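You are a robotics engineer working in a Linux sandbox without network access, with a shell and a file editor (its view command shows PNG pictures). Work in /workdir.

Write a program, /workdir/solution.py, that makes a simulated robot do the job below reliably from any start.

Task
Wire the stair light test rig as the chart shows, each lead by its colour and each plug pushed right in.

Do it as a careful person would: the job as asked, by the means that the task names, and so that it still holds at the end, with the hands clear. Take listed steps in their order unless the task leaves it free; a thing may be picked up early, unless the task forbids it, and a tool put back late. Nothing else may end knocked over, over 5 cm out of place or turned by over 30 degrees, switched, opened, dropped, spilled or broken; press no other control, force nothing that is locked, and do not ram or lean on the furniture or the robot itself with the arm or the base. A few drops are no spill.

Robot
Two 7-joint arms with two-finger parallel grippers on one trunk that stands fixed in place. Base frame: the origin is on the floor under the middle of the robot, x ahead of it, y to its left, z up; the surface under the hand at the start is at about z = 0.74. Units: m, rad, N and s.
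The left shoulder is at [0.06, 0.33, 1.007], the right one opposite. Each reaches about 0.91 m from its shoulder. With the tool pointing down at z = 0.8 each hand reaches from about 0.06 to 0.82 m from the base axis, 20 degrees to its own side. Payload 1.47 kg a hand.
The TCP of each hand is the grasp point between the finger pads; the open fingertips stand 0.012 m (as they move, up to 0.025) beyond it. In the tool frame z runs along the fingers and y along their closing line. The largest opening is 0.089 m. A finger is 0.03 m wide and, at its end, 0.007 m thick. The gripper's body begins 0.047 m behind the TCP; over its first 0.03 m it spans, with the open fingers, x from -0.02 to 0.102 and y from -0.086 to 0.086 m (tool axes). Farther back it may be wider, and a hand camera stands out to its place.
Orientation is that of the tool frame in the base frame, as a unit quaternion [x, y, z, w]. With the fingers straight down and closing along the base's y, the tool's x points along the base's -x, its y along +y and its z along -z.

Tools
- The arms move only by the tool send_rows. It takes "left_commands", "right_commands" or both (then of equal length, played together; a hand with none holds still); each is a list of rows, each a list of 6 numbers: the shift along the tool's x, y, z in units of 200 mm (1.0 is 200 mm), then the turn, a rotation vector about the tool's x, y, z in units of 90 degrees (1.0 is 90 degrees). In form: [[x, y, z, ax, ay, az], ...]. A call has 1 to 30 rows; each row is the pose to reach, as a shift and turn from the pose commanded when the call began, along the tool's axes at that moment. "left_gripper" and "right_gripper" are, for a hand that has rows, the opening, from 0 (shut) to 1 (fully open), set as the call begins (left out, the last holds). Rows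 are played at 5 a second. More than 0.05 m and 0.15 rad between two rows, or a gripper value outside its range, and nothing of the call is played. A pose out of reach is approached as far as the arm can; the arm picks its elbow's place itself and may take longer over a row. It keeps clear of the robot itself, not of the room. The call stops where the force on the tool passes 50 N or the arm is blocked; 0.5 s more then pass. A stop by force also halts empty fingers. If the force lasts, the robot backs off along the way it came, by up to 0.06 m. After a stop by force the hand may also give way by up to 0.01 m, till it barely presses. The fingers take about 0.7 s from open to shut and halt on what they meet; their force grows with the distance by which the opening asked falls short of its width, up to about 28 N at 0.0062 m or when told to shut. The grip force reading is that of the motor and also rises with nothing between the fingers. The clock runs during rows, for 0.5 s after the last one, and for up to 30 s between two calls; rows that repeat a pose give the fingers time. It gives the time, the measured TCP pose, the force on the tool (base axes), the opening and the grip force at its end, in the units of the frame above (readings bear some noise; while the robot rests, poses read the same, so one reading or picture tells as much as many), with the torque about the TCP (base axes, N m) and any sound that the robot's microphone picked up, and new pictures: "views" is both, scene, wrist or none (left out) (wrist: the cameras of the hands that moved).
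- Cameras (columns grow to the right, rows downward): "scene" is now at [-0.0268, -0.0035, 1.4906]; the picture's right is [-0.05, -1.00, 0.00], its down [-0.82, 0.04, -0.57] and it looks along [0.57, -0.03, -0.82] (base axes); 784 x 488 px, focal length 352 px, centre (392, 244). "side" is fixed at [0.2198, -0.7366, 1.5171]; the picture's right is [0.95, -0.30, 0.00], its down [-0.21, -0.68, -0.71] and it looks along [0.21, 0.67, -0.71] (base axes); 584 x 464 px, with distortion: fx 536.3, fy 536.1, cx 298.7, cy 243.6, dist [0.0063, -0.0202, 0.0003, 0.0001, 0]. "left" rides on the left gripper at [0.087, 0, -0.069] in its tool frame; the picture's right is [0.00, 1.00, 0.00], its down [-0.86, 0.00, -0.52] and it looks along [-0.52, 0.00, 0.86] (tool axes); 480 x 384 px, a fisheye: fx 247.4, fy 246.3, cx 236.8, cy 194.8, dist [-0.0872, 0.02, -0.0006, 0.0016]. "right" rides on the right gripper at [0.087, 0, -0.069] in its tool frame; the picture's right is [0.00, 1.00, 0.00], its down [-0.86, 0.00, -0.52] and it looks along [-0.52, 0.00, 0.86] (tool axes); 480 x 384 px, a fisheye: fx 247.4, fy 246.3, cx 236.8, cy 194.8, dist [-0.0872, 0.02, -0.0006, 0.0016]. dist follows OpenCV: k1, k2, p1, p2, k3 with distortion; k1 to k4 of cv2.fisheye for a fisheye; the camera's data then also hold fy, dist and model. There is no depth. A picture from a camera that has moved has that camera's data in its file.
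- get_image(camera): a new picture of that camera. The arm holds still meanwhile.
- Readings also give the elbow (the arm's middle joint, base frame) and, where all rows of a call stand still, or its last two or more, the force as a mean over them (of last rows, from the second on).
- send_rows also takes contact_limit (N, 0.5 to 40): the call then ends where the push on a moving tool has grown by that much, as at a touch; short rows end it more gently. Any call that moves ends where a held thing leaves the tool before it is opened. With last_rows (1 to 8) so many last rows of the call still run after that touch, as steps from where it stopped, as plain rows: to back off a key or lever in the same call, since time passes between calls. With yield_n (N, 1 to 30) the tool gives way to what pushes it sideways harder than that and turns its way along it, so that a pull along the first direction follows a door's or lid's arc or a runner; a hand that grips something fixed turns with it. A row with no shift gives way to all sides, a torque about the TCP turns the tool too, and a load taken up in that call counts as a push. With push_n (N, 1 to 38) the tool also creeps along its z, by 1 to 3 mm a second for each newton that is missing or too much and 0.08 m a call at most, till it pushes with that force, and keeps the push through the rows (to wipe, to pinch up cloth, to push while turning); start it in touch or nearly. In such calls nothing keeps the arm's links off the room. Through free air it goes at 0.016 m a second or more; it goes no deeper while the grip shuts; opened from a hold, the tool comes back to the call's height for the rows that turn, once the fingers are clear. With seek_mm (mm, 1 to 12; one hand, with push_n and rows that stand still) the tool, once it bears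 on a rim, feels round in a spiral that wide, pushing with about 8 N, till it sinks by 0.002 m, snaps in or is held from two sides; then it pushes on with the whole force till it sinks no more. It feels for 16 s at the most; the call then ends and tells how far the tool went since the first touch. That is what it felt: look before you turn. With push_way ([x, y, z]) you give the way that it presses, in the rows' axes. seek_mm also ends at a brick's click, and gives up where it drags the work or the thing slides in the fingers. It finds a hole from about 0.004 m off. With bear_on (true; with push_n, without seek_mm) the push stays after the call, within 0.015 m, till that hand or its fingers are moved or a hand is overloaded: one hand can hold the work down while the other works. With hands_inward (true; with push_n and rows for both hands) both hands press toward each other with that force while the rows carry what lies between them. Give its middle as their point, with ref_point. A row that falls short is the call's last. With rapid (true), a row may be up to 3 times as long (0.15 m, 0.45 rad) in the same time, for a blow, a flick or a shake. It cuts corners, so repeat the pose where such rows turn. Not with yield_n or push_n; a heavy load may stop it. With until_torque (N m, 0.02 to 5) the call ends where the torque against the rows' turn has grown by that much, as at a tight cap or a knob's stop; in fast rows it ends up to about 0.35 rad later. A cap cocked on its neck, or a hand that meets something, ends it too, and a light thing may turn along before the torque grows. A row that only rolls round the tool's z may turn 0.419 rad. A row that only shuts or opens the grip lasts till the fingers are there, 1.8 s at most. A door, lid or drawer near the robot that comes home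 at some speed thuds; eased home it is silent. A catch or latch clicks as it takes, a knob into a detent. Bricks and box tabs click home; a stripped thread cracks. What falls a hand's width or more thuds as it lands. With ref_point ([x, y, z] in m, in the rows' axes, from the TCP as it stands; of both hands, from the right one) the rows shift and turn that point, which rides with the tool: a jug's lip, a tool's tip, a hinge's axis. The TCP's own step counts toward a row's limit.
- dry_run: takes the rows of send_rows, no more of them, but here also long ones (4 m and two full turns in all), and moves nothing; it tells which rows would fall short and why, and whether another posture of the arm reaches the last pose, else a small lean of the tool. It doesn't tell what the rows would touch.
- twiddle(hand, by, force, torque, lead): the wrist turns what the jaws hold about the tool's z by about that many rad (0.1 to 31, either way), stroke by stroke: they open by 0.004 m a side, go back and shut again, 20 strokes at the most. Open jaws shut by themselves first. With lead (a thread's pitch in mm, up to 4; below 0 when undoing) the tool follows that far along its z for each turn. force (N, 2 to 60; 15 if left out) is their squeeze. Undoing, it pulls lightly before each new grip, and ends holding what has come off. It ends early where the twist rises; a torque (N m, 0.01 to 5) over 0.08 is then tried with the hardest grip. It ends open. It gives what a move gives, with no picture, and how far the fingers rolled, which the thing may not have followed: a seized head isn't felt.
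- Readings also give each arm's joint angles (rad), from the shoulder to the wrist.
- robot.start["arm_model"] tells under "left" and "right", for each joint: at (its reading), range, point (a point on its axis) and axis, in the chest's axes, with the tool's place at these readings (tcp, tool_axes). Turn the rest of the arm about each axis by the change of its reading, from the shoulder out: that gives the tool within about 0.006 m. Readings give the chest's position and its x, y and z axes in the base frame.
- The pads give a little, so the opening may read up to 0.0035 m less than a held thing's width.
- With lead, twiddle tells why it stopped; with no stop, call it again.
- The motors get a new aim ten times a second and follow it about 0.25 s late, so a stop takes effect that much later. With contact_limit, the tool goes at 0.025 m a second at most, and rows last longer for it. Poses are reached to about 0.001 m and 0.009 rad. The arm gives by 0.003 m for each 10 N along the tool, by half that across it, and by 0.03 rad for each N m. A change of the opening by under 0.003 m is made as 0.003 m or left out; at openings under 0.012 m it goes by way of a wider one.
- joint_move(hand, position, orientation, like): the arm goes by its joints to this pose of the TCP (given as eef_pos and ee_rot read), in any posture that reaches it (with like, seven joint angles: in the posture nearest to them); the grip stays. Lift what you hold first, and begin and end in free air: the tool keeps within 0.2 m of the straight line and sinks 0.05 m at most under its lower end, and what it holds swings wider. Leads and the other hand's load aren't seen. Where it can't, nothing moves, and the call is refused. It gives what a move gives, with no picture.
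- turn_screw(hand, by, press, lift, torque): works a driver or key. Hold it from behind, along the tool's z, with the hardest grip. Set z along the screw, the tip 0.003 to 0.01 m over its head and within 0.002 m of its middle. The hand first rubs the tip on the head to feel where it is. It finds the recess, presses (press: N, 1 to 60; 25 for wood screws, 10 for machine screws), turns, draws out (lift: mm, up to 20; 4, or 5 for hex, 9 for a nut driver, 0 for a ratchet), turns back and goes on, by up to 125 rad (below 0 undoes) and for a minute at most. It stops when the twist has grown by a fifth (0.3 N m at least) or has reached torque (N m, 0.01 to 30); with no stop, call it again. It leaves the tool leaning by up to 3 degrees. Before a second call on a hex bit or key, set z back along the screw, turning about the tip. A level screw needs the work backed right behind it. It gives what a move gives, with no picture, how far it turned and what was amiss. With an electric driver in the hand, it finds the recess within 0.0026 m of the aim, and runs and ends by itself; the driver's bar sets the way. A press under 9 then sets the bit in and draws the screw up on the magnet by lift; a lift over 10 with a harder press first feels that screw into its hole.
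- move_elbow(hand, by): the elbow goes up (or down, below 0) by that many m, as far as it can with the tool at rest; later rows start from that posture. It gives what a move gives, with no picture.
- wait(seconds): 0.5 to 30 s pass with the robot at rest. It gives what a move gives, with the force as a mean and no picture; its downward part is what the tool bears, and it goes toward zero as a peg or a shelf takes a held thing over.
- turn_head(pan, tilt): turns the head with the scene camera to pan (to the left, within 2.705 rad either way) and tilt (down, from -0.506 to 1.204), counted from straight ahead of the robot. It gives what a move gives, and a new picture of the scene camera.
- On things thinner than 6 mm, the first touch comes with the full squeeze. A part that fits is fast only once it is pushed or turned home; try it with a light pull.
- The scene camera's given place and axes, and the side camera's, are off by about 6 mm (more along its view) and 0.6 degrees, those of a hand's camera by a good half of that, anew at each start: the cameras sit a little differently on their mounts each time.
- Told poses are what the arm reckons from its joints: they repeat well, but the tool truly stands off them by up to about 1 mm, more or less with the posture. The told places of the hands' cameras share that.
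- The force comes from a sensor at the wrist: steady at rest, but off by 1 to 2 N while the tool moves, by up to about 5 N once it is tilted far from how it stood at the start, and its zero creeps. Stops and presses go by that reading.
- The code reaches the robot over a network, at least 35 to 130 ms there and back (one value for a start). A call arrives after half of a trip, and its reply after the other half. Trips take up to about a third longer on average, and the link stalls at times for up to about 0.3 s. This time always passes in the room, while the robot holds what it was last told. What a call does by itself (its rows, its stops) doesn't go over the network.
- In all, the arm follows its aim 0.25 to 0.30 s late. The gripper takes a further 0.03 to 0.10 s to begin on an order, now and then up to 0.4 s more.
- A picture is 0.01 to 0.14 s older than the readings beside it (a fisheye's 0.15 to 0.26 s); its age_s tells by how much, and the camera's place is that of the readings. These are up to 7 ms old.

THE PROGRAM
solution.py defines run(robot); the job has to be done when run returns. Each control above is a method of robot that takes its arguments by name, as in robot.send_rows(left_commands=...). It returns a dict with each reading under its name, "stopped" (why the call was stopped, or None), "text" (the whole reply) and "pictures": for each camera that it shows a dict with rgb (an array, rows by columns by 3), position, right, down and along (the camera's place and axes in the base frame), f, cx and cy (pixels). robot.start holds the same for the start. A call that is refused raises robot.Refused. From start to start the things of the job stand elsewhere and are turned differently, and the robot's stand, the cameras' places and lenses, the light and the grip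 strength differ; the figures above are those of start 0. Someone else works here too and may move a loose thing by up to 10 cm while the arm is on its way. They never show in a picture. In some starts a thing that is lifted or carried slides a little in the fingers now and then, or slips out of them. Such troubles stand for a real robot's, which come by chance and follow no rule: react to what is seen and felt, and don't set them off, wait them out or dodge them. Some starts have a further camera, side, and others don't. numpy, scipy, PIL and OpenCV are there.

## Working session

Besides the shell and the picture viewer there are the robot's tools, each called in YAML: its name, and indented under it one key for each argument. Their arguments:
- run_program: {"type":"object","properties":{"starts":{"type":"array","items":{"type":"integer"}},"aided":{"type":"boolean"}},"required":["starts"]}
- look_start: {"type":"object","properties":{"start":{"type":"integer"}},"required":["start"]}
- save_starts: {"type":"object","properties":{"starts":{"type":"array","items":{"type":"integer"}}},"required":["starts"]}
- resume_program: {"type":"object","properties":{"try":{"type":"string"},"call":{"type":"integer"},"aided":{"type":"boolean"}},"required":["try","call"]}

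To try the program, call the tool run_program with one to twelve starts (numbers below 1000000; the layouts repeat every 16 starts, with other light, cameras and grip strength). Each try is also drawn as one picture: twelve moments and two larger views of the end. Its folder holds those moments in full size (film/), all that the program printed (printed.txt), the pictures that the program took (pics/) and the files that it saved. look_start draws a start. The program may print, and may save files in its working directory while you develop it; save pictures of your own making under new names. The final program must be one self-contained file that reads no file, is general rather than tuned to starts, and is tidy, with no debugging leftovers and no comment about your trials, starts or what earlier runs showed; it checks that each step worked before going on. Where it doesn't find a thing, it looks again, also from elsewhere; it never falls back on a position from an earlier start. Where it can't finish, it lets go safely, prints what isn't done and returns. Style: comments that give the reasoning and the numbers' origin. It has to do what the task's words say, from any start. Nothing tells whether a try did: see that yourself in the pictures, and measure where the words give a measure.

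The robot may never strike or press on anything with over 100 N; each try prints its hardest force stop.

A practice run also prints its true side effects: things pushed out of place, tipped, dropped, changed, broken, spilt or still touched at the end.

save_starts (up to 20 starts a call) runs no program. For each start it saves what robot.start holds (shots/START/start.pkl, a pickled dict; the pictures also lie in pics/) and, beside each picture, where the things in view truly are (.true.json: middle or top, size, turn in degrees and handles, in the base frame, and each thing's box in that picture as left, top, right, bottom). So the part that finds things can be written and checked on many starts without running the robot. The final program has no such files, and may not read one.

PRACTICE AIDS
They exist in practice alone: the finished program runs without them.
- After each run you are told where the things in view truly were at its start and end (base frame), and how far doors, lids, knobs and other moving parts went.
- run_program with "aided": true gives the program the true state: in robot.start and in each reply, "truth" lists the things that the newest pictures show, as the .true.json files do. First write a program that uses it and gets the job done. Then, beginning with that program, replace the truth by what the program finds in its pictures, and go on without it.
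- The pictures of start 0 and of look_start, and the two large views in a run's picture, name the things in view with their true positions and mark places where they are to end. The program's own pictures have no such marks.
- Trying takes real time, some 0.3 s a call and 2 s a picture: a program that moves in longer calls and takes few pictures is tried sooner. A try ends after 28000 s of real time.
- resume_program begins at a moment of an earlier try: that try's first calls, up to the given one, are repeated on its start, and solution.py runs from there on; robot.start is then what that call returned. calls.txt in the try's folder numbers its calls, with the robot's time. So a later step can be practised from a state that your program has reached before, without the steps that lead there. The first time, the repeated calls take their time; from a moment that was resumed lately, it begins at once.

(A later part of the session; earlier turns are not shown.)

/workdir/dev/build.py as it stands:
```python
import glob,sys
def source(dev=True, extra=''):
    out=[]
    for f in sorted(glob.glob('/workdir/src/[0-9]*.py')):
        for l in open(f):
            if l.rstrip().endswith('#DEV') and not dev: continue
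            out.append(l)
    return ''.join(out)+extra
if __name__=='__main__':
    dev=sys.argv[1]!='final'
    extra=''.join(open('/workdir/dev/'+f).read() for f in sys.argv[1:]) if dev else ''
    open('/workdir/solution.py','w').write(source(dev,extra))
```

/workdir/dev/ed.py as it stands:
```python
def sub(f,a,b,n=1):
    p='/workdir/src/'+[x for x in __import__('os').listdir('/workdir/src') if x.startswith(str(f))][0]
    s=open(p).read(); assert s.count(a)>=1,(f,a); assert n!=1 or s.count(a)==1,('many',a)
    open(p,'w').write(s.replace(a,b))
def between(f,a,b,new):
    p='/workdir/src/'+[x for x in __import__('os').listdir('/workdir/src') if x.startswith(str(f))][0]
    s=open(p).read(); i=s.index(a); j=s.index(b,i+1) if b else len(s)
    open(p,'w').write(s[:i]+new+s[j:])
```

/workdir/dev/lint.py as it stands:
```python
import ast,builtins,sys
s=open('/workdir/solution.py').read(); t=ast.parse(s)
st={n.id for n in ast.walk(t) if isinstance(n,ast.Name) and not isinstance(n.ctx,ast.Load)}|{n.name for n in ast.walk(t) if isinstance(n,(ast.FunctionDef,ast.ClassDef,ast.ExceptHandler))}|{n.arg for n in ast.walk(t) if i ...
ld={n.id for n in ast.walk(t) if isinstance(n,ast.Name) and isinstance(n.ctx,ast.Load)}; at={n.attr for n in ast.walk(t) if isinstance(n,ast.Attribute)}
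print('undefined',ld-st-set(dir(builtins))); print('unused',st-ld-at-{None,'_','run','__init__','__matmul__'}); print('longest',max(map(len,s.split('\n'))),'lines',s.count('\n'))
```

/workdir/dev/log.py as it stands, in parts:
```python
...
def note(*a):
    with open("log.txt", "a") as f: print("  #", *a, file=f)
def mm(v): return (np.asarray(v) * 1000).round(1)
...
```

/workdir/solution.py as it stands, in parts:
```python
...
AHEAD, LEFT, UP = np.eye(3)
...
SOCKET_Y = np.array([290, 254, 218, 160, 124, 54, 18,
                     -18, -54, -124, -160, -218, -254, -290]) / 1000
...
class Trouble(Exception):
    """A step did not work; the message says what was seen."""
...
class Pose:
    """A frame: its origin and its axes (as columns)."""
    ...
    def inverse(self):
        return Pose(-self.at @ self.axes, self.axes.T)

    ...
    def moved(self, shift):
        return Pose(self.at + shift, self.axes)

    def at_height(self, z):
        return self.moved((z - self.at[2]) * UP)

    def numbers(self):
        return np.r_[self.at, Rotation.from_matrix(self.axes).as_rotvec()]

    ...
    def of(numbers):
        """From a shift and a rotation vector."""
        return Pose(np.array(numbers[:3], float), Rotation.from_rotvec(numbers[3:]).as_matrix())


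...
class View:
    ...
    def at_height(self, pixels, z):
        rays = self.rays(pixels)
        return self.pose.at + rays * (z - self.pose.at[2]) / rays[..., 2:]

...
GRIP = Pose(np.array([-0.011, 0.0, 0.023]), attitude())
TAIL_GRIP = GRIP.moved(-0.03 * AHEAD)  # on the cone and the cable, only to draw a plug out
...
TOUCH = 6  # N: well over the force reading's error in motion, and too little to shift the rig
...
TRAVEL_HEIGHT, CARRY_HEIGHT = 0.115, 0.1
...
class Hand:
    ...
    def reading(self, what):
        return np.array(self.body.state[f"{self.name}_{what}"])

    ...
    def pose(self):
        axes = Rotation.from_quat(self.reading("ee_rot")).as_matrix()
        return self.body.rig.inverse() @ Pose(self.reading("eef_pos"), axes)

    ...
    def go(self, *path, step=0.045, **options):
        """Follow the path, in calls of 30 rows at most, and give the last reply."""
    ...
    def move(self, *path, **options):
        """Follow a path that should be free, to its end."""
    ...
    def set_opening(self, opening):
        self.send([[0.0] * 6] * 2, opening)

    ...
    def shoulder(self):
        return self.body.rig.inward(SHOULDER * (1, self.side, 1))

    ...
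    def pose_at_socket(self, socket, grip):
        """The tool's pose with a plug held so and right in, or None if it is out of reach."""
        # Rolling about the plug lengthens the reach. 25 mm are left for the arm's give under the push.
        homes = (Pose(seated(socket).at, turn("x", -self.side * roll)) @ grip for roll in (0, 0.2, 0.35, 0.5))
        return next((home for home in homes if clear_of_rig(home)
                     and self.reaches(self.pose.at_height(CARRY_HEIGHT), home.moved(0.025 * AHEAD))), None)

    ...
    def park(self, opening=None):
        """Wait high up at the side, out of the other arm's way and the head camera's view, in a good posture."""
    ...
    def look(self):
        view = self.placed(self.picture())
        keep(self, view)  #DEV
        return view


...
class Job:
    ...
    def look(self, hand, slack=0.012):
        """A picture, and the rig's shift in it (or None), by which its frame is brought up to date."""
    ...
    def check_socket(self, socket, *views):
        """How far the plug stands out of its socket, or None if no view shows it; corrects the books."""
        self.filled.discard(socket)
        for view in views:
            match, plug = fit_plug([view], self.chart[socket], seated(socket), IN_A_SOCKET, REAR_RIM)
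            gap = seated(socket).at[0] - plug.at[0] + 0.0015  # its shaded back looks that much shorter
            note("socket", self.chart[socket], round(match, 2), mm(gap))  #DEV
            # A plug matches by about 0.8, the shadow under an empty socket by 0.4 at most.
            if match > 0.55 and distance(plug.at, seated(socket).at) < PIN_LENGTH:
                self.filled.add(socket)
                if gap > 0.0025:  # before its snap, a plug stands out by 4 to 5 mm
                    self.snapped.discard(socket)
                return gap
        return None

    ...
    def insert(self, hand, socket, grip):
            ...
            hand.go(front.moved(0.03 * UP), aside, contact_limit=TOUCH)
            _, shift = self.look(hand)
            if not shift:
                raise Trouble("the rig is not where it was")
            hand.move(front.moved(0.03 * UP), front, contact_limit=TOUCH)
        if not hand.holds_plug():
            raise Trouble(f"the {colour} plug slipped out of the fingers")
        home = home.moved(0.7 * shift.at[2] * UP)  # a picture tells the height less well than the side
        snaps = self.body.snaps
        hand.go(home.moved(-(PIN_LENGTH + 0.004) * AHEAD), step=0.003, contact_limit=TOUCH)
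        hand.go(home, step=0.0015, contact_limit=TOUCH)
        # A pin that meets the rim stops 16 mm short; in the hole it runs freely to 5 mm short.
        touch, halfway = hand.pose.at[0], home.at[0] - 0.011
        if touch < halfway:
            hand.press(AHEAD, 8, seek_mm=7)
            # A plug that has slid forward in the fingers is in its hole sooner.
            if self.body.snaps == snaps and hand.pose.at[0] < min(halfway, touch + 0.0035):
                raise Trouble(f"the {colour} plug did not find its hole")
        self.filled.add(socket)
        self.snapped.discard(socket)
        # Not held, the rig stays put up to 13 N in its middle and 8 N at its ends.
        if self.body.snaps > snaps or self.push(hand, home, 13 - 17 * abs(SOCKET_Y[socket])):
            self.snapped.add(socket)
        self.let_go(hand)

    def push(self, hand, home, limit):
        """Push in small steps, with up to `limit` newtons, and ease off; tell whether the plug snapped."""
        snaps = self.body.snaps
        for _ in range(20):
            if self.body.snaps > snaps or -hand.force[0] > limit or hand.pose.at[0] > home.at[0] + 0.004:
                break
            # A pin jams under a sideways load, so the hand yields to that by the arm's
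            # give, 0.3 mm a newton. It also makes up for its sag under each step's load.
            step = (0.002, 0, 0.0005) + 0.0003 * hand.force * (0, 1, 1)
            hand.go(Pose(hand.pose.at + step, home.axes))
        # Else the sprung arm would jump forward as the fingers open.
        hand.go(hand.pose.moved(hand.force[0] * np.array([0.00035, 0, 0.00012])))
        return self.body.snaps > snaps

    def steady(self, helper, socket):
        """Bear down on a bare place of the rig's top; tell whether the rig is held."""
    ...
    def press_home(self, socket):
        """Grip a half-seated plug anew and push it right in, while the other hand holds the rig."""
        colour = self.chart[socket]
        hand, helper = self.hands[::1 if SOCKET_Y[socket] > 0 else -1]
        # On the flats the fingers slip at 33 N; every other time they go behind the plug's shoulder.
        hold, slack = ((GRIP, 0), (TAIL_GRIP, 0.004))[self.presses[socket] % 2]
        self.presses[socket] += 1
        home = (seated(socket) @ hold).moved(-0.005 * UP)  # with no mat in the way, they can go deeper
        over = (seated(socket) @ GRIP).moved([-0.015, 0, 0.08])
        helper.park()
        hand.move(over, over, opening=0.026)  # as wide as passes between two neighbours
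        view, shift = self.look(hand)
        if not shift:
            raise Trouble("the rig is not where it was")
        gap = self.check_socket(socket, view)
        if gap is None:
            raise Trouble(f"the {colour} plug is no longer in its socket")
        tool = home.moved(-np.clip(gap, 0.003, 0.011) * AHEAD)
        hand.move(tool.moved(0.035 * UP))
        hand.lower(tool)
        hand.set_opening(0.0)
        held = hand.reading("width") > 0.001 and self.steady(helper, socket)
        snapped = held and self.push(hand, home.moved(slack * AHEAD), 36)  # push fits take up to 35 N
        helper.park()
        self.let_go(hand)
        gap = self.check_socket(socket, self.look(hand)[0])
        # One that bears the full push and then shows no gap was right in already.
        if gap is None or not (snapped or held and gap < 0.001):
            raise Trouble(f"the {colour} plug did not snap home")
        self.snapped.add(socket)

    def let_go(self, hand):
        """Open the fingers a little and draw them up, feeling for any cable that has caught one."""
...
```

```bash
cd /workdir/dev; cat > e1.py <<'E'
from ed import *
sub(70,'''                if gap > 0.0025:  # before its snap, a plug stands out by 4 to 5 mm
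''','''                if gap > 0.0032:  # the picture is good to 2 mm; before its snap, a plug stands out by 4 to 5
''')
sub(70,'''        # Not held, the rig stays put up to 13 N in its middle and 8 N at its ends.
        if self.body.snaps > snaps or self.push(hand, home, 13 - 17 * abs(SOCKET_Y[socket])):
            self.snapped.add(socket)
''','''        if self.body.snaps == snaps:  # not held, the rig stays put up to 13 N in its middle and 8 N at its ends
            self.push(hand, home, 13 - 17 * abs(SOCKET_Y[socket]))
        if self.body.snaps > snaps:
            self.snapped.add(socket)
''')
sub(70,'''        """Push in small steps, with up to `limit` newtons, and ease off; tell whether the plug snapped."""
''','''        """Push in small steps till the plug snaps or bears `limit` newtons, and ease off; tell whether it bore them."""
''')
sub(70,'''        # Else the sprung arm would jump forward as the fingers open.
        hand.go(hand.pose.moved(hand.force[0] * np.array([0.00035, 0, 0.00012])))
        return self.body.snaps > snaps
''','''        load = -hand.force[0]
        hand.go(hand.pose.moved(-load * np.array([0.00035, 0, 0.00012])))  # or the sprung arm jumps on letting go
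        return load > limit
''')
sub(70,'''        # On the flats the fingers slip at 33 N; every other time they go behind the plug's shoulder.
        hold, slack = ((GRIP, 0), (TAIL_GRIP, 0.004))[self.presses[socket] % 2]
''','''        # Push fits take up to 35 N, but on the flats the fingers slip at about 33 N. So every
        # other time they go on the cone, and slide 4 mm up to the plug's shoulder.
        hold, slack, force = ((GRIP, 0, 26), (TAIL_GRIP, 0.004, 35))[self.presses[socket] % 2]
''')
sub(70,'''        held = hand.reading("width") > 0.001 and self.steady(helper, socket)
        snapped = held and self.push(hand, home.moved(slack * AHEAD), 36)  # push fits take up to 35 N
        helper.park()
        self.let_go(hand)
        gap = self.check_socket(socket, self.look(hand)[0])
        # One that bears the full push and then shows no gap was right in already.
        if gap is None or not (snapped or held and gap < 0.001):
            raise Trouble(f"the {colour} plug did not snap home")
        self.snapped.add(socket)
''','''        snaps = self.body.snaps
        if hand.reading("width") > 0.001 and self.steady(helper, socket):
            borne = self.push(hand, home.moved(slack * AHEAD), force)
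            # One that bears the hardest push and then shows no gap was right in already.
            if self.body.snaps > snaps or (borne and hold is TAIL_GRIP):
                self.snapped.add(socket)
        helper.park()
        self.let_go(hand)
        if self.check_socket(socket, self.look(hand)[0]) is None or socket not in self.snapped:
            raise Trouble(f"the {colour} plug did not snap home")
''')
E
python3 e1.py
cat > chaos.py <<'E'


# ---- injected mishaps (development only)
_count = [0]
_insert = Job.insert
def _chaotic(self, hand, socket, grip):
    _count[0] += 1
    dice = np.random.default_rng(int(1e4 * abs(self.body.robot.start["left_eef_pos"][0] + self.body.robot.start["right_eef_pos"][1] * 7)) + int(self.body.robot.start["pictures"]["scene"]["rgb"].sum()) % 1000)
    plan = dict(zip([dice.integers(1, 5), dice.integers(6, 10), dice.integers(11, 16)], dice.uniform(0.05, 1, 3)))
    if _count[0] in plan:
        f = plan[_count[0]]
        home = hand.pose_at_socket(socket, grip)
        a, b = hand.pose.at_height(CARRY_HEIGHT), home.moved([-0.045, 0, 0.035])
        hand.move(a, a @ Pose.of((a.inverse() @ b).numbers() * f), contact_limit=TOUCH)
        note("========= DROP", round(f, 2), mm(hand.pose.at), 0)
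        print("injected drop", self.chart[socket], mm(hand.pose.at))
        hand.set_opening(0.024); hand.set_opening(0.024); hand.set_opening(0.0)
        hand.look()
    return _insert(self, hand, socket, grip)
Job.insert = _chaotic
E
python3 build.py final; python3 lint.py; python3 build.py log.py chaos.py; python3 -c "import ast;ast.parse(open('/workdir/solution.py').read())"
```

```text
undefined set()
unused set()
longest 127 lines 1413
```

run_program:
  starts: [145,152,158,160]
  aided: true

```text
start 145: the program ran to its end; ended at 1930 s after 1155 calls; force stops 0; side effects: none; picture: runs/018_start145/film.png
truly, at the start (base frame, m): red lead middle [0.525, 0.03, 0.751]; red plug middle [0.643, 0.051, 0.755], turned 89.0 degrees; red plug middle [0.643, 0.007, 0.755], turned 89.0 degrees; yellow lead middle [0.528, 0.246, 0.751]; yellow plug middle [0.646, 0.267, 0.755], turned 89.0 degrees; yellow plug middle [0.645, 0.223, 0.755], turned 89.0 degrees; white lead middle [0.52, -0.294, 0.751]; white plug middle [0.639, -0.273, 0.755], turned 89.0 degrees; white plug middle [0.638, -0.317, 0.755], turned 89.0 degrees; blue lead middle [0.523, -0.078, 0.751]; blue plug middle [0.642, -0.057, 0.755], turned 89.0 degrees; blue plug middle [0.641, -0.101, 0.755], turned 89.0 degrees; green lead middle [0.519, -0.402, 0.751]; green plug middle [0.638, -0.381, 0.755], turned 89.0 degrees; green plug middle [0.637, -0.425, 0.755], turned 89.0 degrees; orange lead middle [0.526, 0.138, 0.751]
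truly, at the end (base frame, m): red lead middle [0.593, 0.137, 0.769]; red plug middle [0.706, 0.21, 0.79], turned 89.0 degrees; red plug middle [0.705, 0.08, 0.79], turned 89.0 degrees; yellow lead middle [0.615, 0.079, 0.773]; yellow plug middle [0.703, -0.026, 0.79], turned 89.0 degrees; yellow plug middle [0.706, 0.174, 0.79], turned 90.0 degrees; white lead middle [0.636, -0.15, 0.784]; white plug middle [0.703, -0.062, 0.79], turned 89.0 degrees; white plug middle [0.644, -0.065, 0.756], turned -42.0 degrees; blue lead middle [0.606, -0.078, 0.77]; blue plug middle [0.704, 0.044, 0.79], turned 90.0 degrees; blue plug middle [0.7, -0.204, 0.79], turned 89.0 degrees; green lead middle [0.611, -0.198, 0.78]; green plug middle [0.698, -0.298, 0.79], turned 89.0 degrees; green plug middle [0.701, -0.098, 0.79], turned 90.0 degrees; orange lead middle [0.642, -0.188, 0.79]
injected drop white [-75.   98.2  99. ]
Looking again: the white plug slipped out of the fingers.
Looking again: the left hand's fingers came down on something.
Looking again: the left hand's fingers came down on something.
Looking again: the white plug did not stay in its socket.
Looking again: the white plug did not snap home.
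Looking again: the white plug did not snap home.
Looking again: the white plug did not snap home.
Looking again: the white plug did not snap home.
Looking again: the orange plug did not stay in its socket.
Looking again: the fingers shut to 0 mm, not on the white plug alone.
Looking again: the right hand's fingers came down on something.
Looking again: the right hand's fingers came down on something.
injected drop red [-83.2 178.1  99.1]
Looking again: the red plug slipped out of the fingers.
Looking again: stopped in row 12 (right hand): the force on the tool changed by as much as was asked; the commanded pose now lies on the row's line, as far along as the tool got.
injected drop blue [-118.6   60.1   99.9]
Looking again: the blue plug slipped out of the fingers.
Looking again: the fingers shut to 0 mm, not on the blue plug alone.
Not done: a white plug is missing from socket 3 from the left.
13 of 14 plugs are right in.

start 152: the program ran to its end; ended at 1549 s after 948 calls; force stops 0; side effects: none; picture: runs/018_start152/film.png
truly, at the start (base frame, m): red lead middle [0.473, 0.09, 0.751]; red plug middle [0.592, 0.111, 0.755], turned 89.0 degrees; red plug middle [0.591, 0.067, 0.755], turned 89.0 degrees; yellow lead middle [0.476, 0.306, 0.751]; yellow plug middle [0.594, 0.327, 0.755], turned 89.0 degrees; yellow plug middle [0.594, 0.283, 0.755], turned 89.0 degrees; white lead middle [0.469, -0.234, 0.751]; white plug middle [0.588, -0.213, 0.755], turned 89.0 degrees; white plug middle [0.587, -0.257, 0.755], turned 89.0 degrees; blue lead middle [0.471, -0.018, 0.751]; blue plug middle [0.59, 0.003, 0.755], turned 89.0 degrees; blue plug middle [0.59, -0.041, 0.755], turned 89.0 degrees; green lead middle [0.467, -0.342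, 0.751]; green plug middle [0.586, -0.321, 0.755], turned 89.0 degrees; green plug middle [0.586, -0.365, 0.755], turned 89.0 degrees; orange lead middle [0.474, 0.198, 0.751]
truly, at the end (base frame, m): red lead middle [0.55, 0.192, 0.768]; red plug middle [0.654, 0.27, 0.79], turned 90.0 degrees; red plug middle [0.652, 0.14, 0.79], turned 89.0 degrees; yellow lead middle [0.563, 0.136, 0.774]; yellow plug middle [0.651, 0.034, 0.79], turned 89.0 degrees; yellow plug middle [0.653, 0.234, 0.79], turned 90.0 degrees; white lead middle [0.583, 0.131, 0.78]; white plug middle [0.651, -0.002, 0.79], turned 89.0 degrees; white plug middle [0.654, 0.198, 0.79], turned 89.0 degrees; blue lead middle [0.525, 0.05, 0.763]; blue plug middle [0.651, 0.104, 0.79], turned 89.0 degrees; blue plug middle [0.6, -0.064, 0.791], turned 43.0 degrees; green lead middle [0.558, -0.136, 0.775]; green plug middle [0.648, -0.238, 0.79], turned 89.0 degrees; green plug middle [0.651, -0.038, 0.79], turned 89.0 degrees; orange lead middle [0.56, -0.172, 0.772]
injected drop black [ -80.1 -101.7  100.6]
Looking again: the black plug slipped out of the fingers.
injected drop orange [-97.6 144.   99.8]
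Looking again: the orange plug slipped out of the fingers.
Looking again: the left hand's fingers came down on something.
Looking again: the orange plug swung out of the left hand's reach.
Looking again: the orange plug did not snap home.
injected drop blue [-82.1 -40.2 100.3]
Looking again: the blue plug slipped out of the fingers.
Looking again: the blue plug is not where it was.
Looking again: the blue plug is not where it was.
Looking again: the blue plug is not where it was.
Looking again: the blue plug is not where it was.
Not done: a blue plug is missing from socket 10 from the left.
13 of 14 plugs are right in.

start 158: the program ran to its end; ended at 1368 s after 814 calls; force stops 0; side effects: none; picture: runs/018_start158/film.png
truly, at the start (base frame, m): red lead middle [0.489, 0.042, 0.751]; red plug middle [0.608, 0.06, 0.755], turned 88.0 degrees; red plug middle [0.606, 0.016, 0.755], turned 88.0 degrees; yellow lead middle [0.496, 0.258, 0.751]; yellow plug middle [0.615, 0.276, 0.755], turned 88.0 degrees; yellow plug middle [0.613, 0.232, 0.755], turned 88.0 degrees; white lead middle [0.477, -0.282, 0.751]; white plug middle [0.597, -0.263, 0.755], turned 88.0 degrees; white plug middle [0.595, -0.307, 0.755], turned 88.0 degrees; blue lead middle [0.485, -0.066, 0.751]; blue plug middle [0.604, -0.048, 0.755], turned 88.0 degrees; blue plug middle [0.602, -0.092, 0.755], turned 88.0 degrees; green lead middle [0.474, -0.389, 0.751]; green plug middle [0.593, -0.371, 0.755], turned 88.0 degrees; green plug middle [0.592, -0.415, 0.755], turned 88.0 degrees; orange lead middle [0.492, 0.15, 0.751]
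truly, at the end (base frame, m): red lead middle [0.568, 0.139, 0.765]; red plug middle [0.673, 0.218, 0.79], turned 89.0 degrees; red plug middle [0.669, 0.088, 0.79], turned 88.0 degrees; yellow lead middle [0.556, 0.192, 0.774]; yellow plug middle [0.644, 0.125, 0.787], turned 43.0 degrees; yellow plug middle [0.671, 0.182, 0.79], turned 88.0 degrees; white lead middle [0.599, 0.084, 0.779]; white plug middle [0.664, -0.053, 0.79], turned 87.0 degrees; white plug middle [0.67, 0.146, 0.79], turned 88.0 degrees; blue lead middle [0.567, -0.067, 0.771]; blue plug middle [0.667, 0.052, 0.79], turned 88.0 degrees; blue plug middle [0.659, -0.195, 0.79], turned 88.0 degrees; green lead middle [0.569, -0.186, 0.775]; green plug middle [0.657, -0.289, 0.79], turned 88.0 degrees; green plug middle [0.663, -0.089, 0.79], turned 88.0 degrees; orange lead middle [0.57, -0.221, 0.772]
injected drop black [ -84.  -155.2  100.6]
Looking again: the black plug slipped out of the fingers.
injected drop red [-76.2 198.9  99.9]
Looking again: the red plug slipped out of the fingers.
injected drop yellow [-79.1 198.9 100.4]
Looking again: the yellow plug slipped out of the fingers.
Not done: a yellow plug is missing from socket 6 from the left.
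13 of 14 plugs are right in.

start 160: the program ran to its end; ended at 1317 s after 825 calls; force stops 0; side effects: none; picture: runs/018_start160/film.png
truly, at the start (base frame, m): red lead middle [0.376, 0.028, 0.751]; red plug middle [0.494, 0.05, 0.755], turned 90.0 degrees; red plug middle [0.494, 0.006, 0.755], turned 90.0 degrees; yellow lead middle [0.376, 0.244, 0.751]; yellow plug middle [0.494, 0.266, 0.755], turned 90.0 degrees; yellow plug middle [0.494, 0.222, 0.755], turned 90.0 degrees; white lead middle [0.375, -0.296, 0.751]; white plug middle [0.494, -0.274, 0.755], turned 90.0 degrees; white plug middle [0.494, -0.318, 0.755], turned 90.0 degrees; blue lead middle [0.375, -0.08, 0.751]; blue plug middle [0.494, -0.058, 0.755], turned 90.0 degrees; blue plug middle [0.494, -0.102, 0.755], turned 90.0 degrees; green lead middle [0.375, -0.404, 0.751]; green plug middle [0.494, -0.382, 0.755], turned 90.0 degrees; green plug middle [0.494, -0.426, 0.755], turned 90.0 degrees; orange lead middle [0.376, 0.136, 0.751]
truly, at the end (base frame, m): red lead middle [0.457, 0.131, 0.767]; red plug middle [0.556, 0.21, 0.79], turned 91.0 degrees; red plug middle [0.555, 0.08, 0.79], turned 90.0 degrees; yellow lead middle [0.432, 0.177, 0.774]; yellow plug middle [0.531, 0.157, 0.763], turned 60.0 degrees; yellow plug middle [0.555, 0.174, 0.79], turned 90.0 degrees; white lead middle [0.489, 0.067, 0.779]; white plug middle [0.555, -0.061, 0.79], turned 89.0 degrees; white plug middle [0.555, 0.138, 0.79], turned 90.0 degrees; blue lead middle [0.459, -0.079, 0.771]; blue plug middle [0.556, 0.044, 0.79], turned 90.0 degrees; blue plug middle [0.556, -0.204, 0.79], turned 90.0 degrees; green lead middle [0.464, -0.198, 0.775];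 green plug middle [0.556, -0.298, 0.79], turned 90.0 degrees; green plug middle [0.556, -0.098, 0.79], turned 91.0 degrees; orange lead middle [0.466, -0.233, 0.772]
injected drop black [ -78.9 -211.6   99.5]
Looking again: the black plug slipped out of the fingers.
injected drop red [-79.2 208.3 100. ]
Looking again: the red plug slipped out of the fingers.
injected drop yellow [-80.8 235.5  99.7]
Looking again: the yellow plug slipped out of the fingers.
Looking again: the yellow plug is not where it was.
Looking again: the yellow plug is not where it was.
Looking again: the yellow plug is not where it was.
Looking again: the yellow plug is not where it was.
Not done: a yellow plug is missing from socket 6 from the left.
13 of 14 plugs are right in.
```

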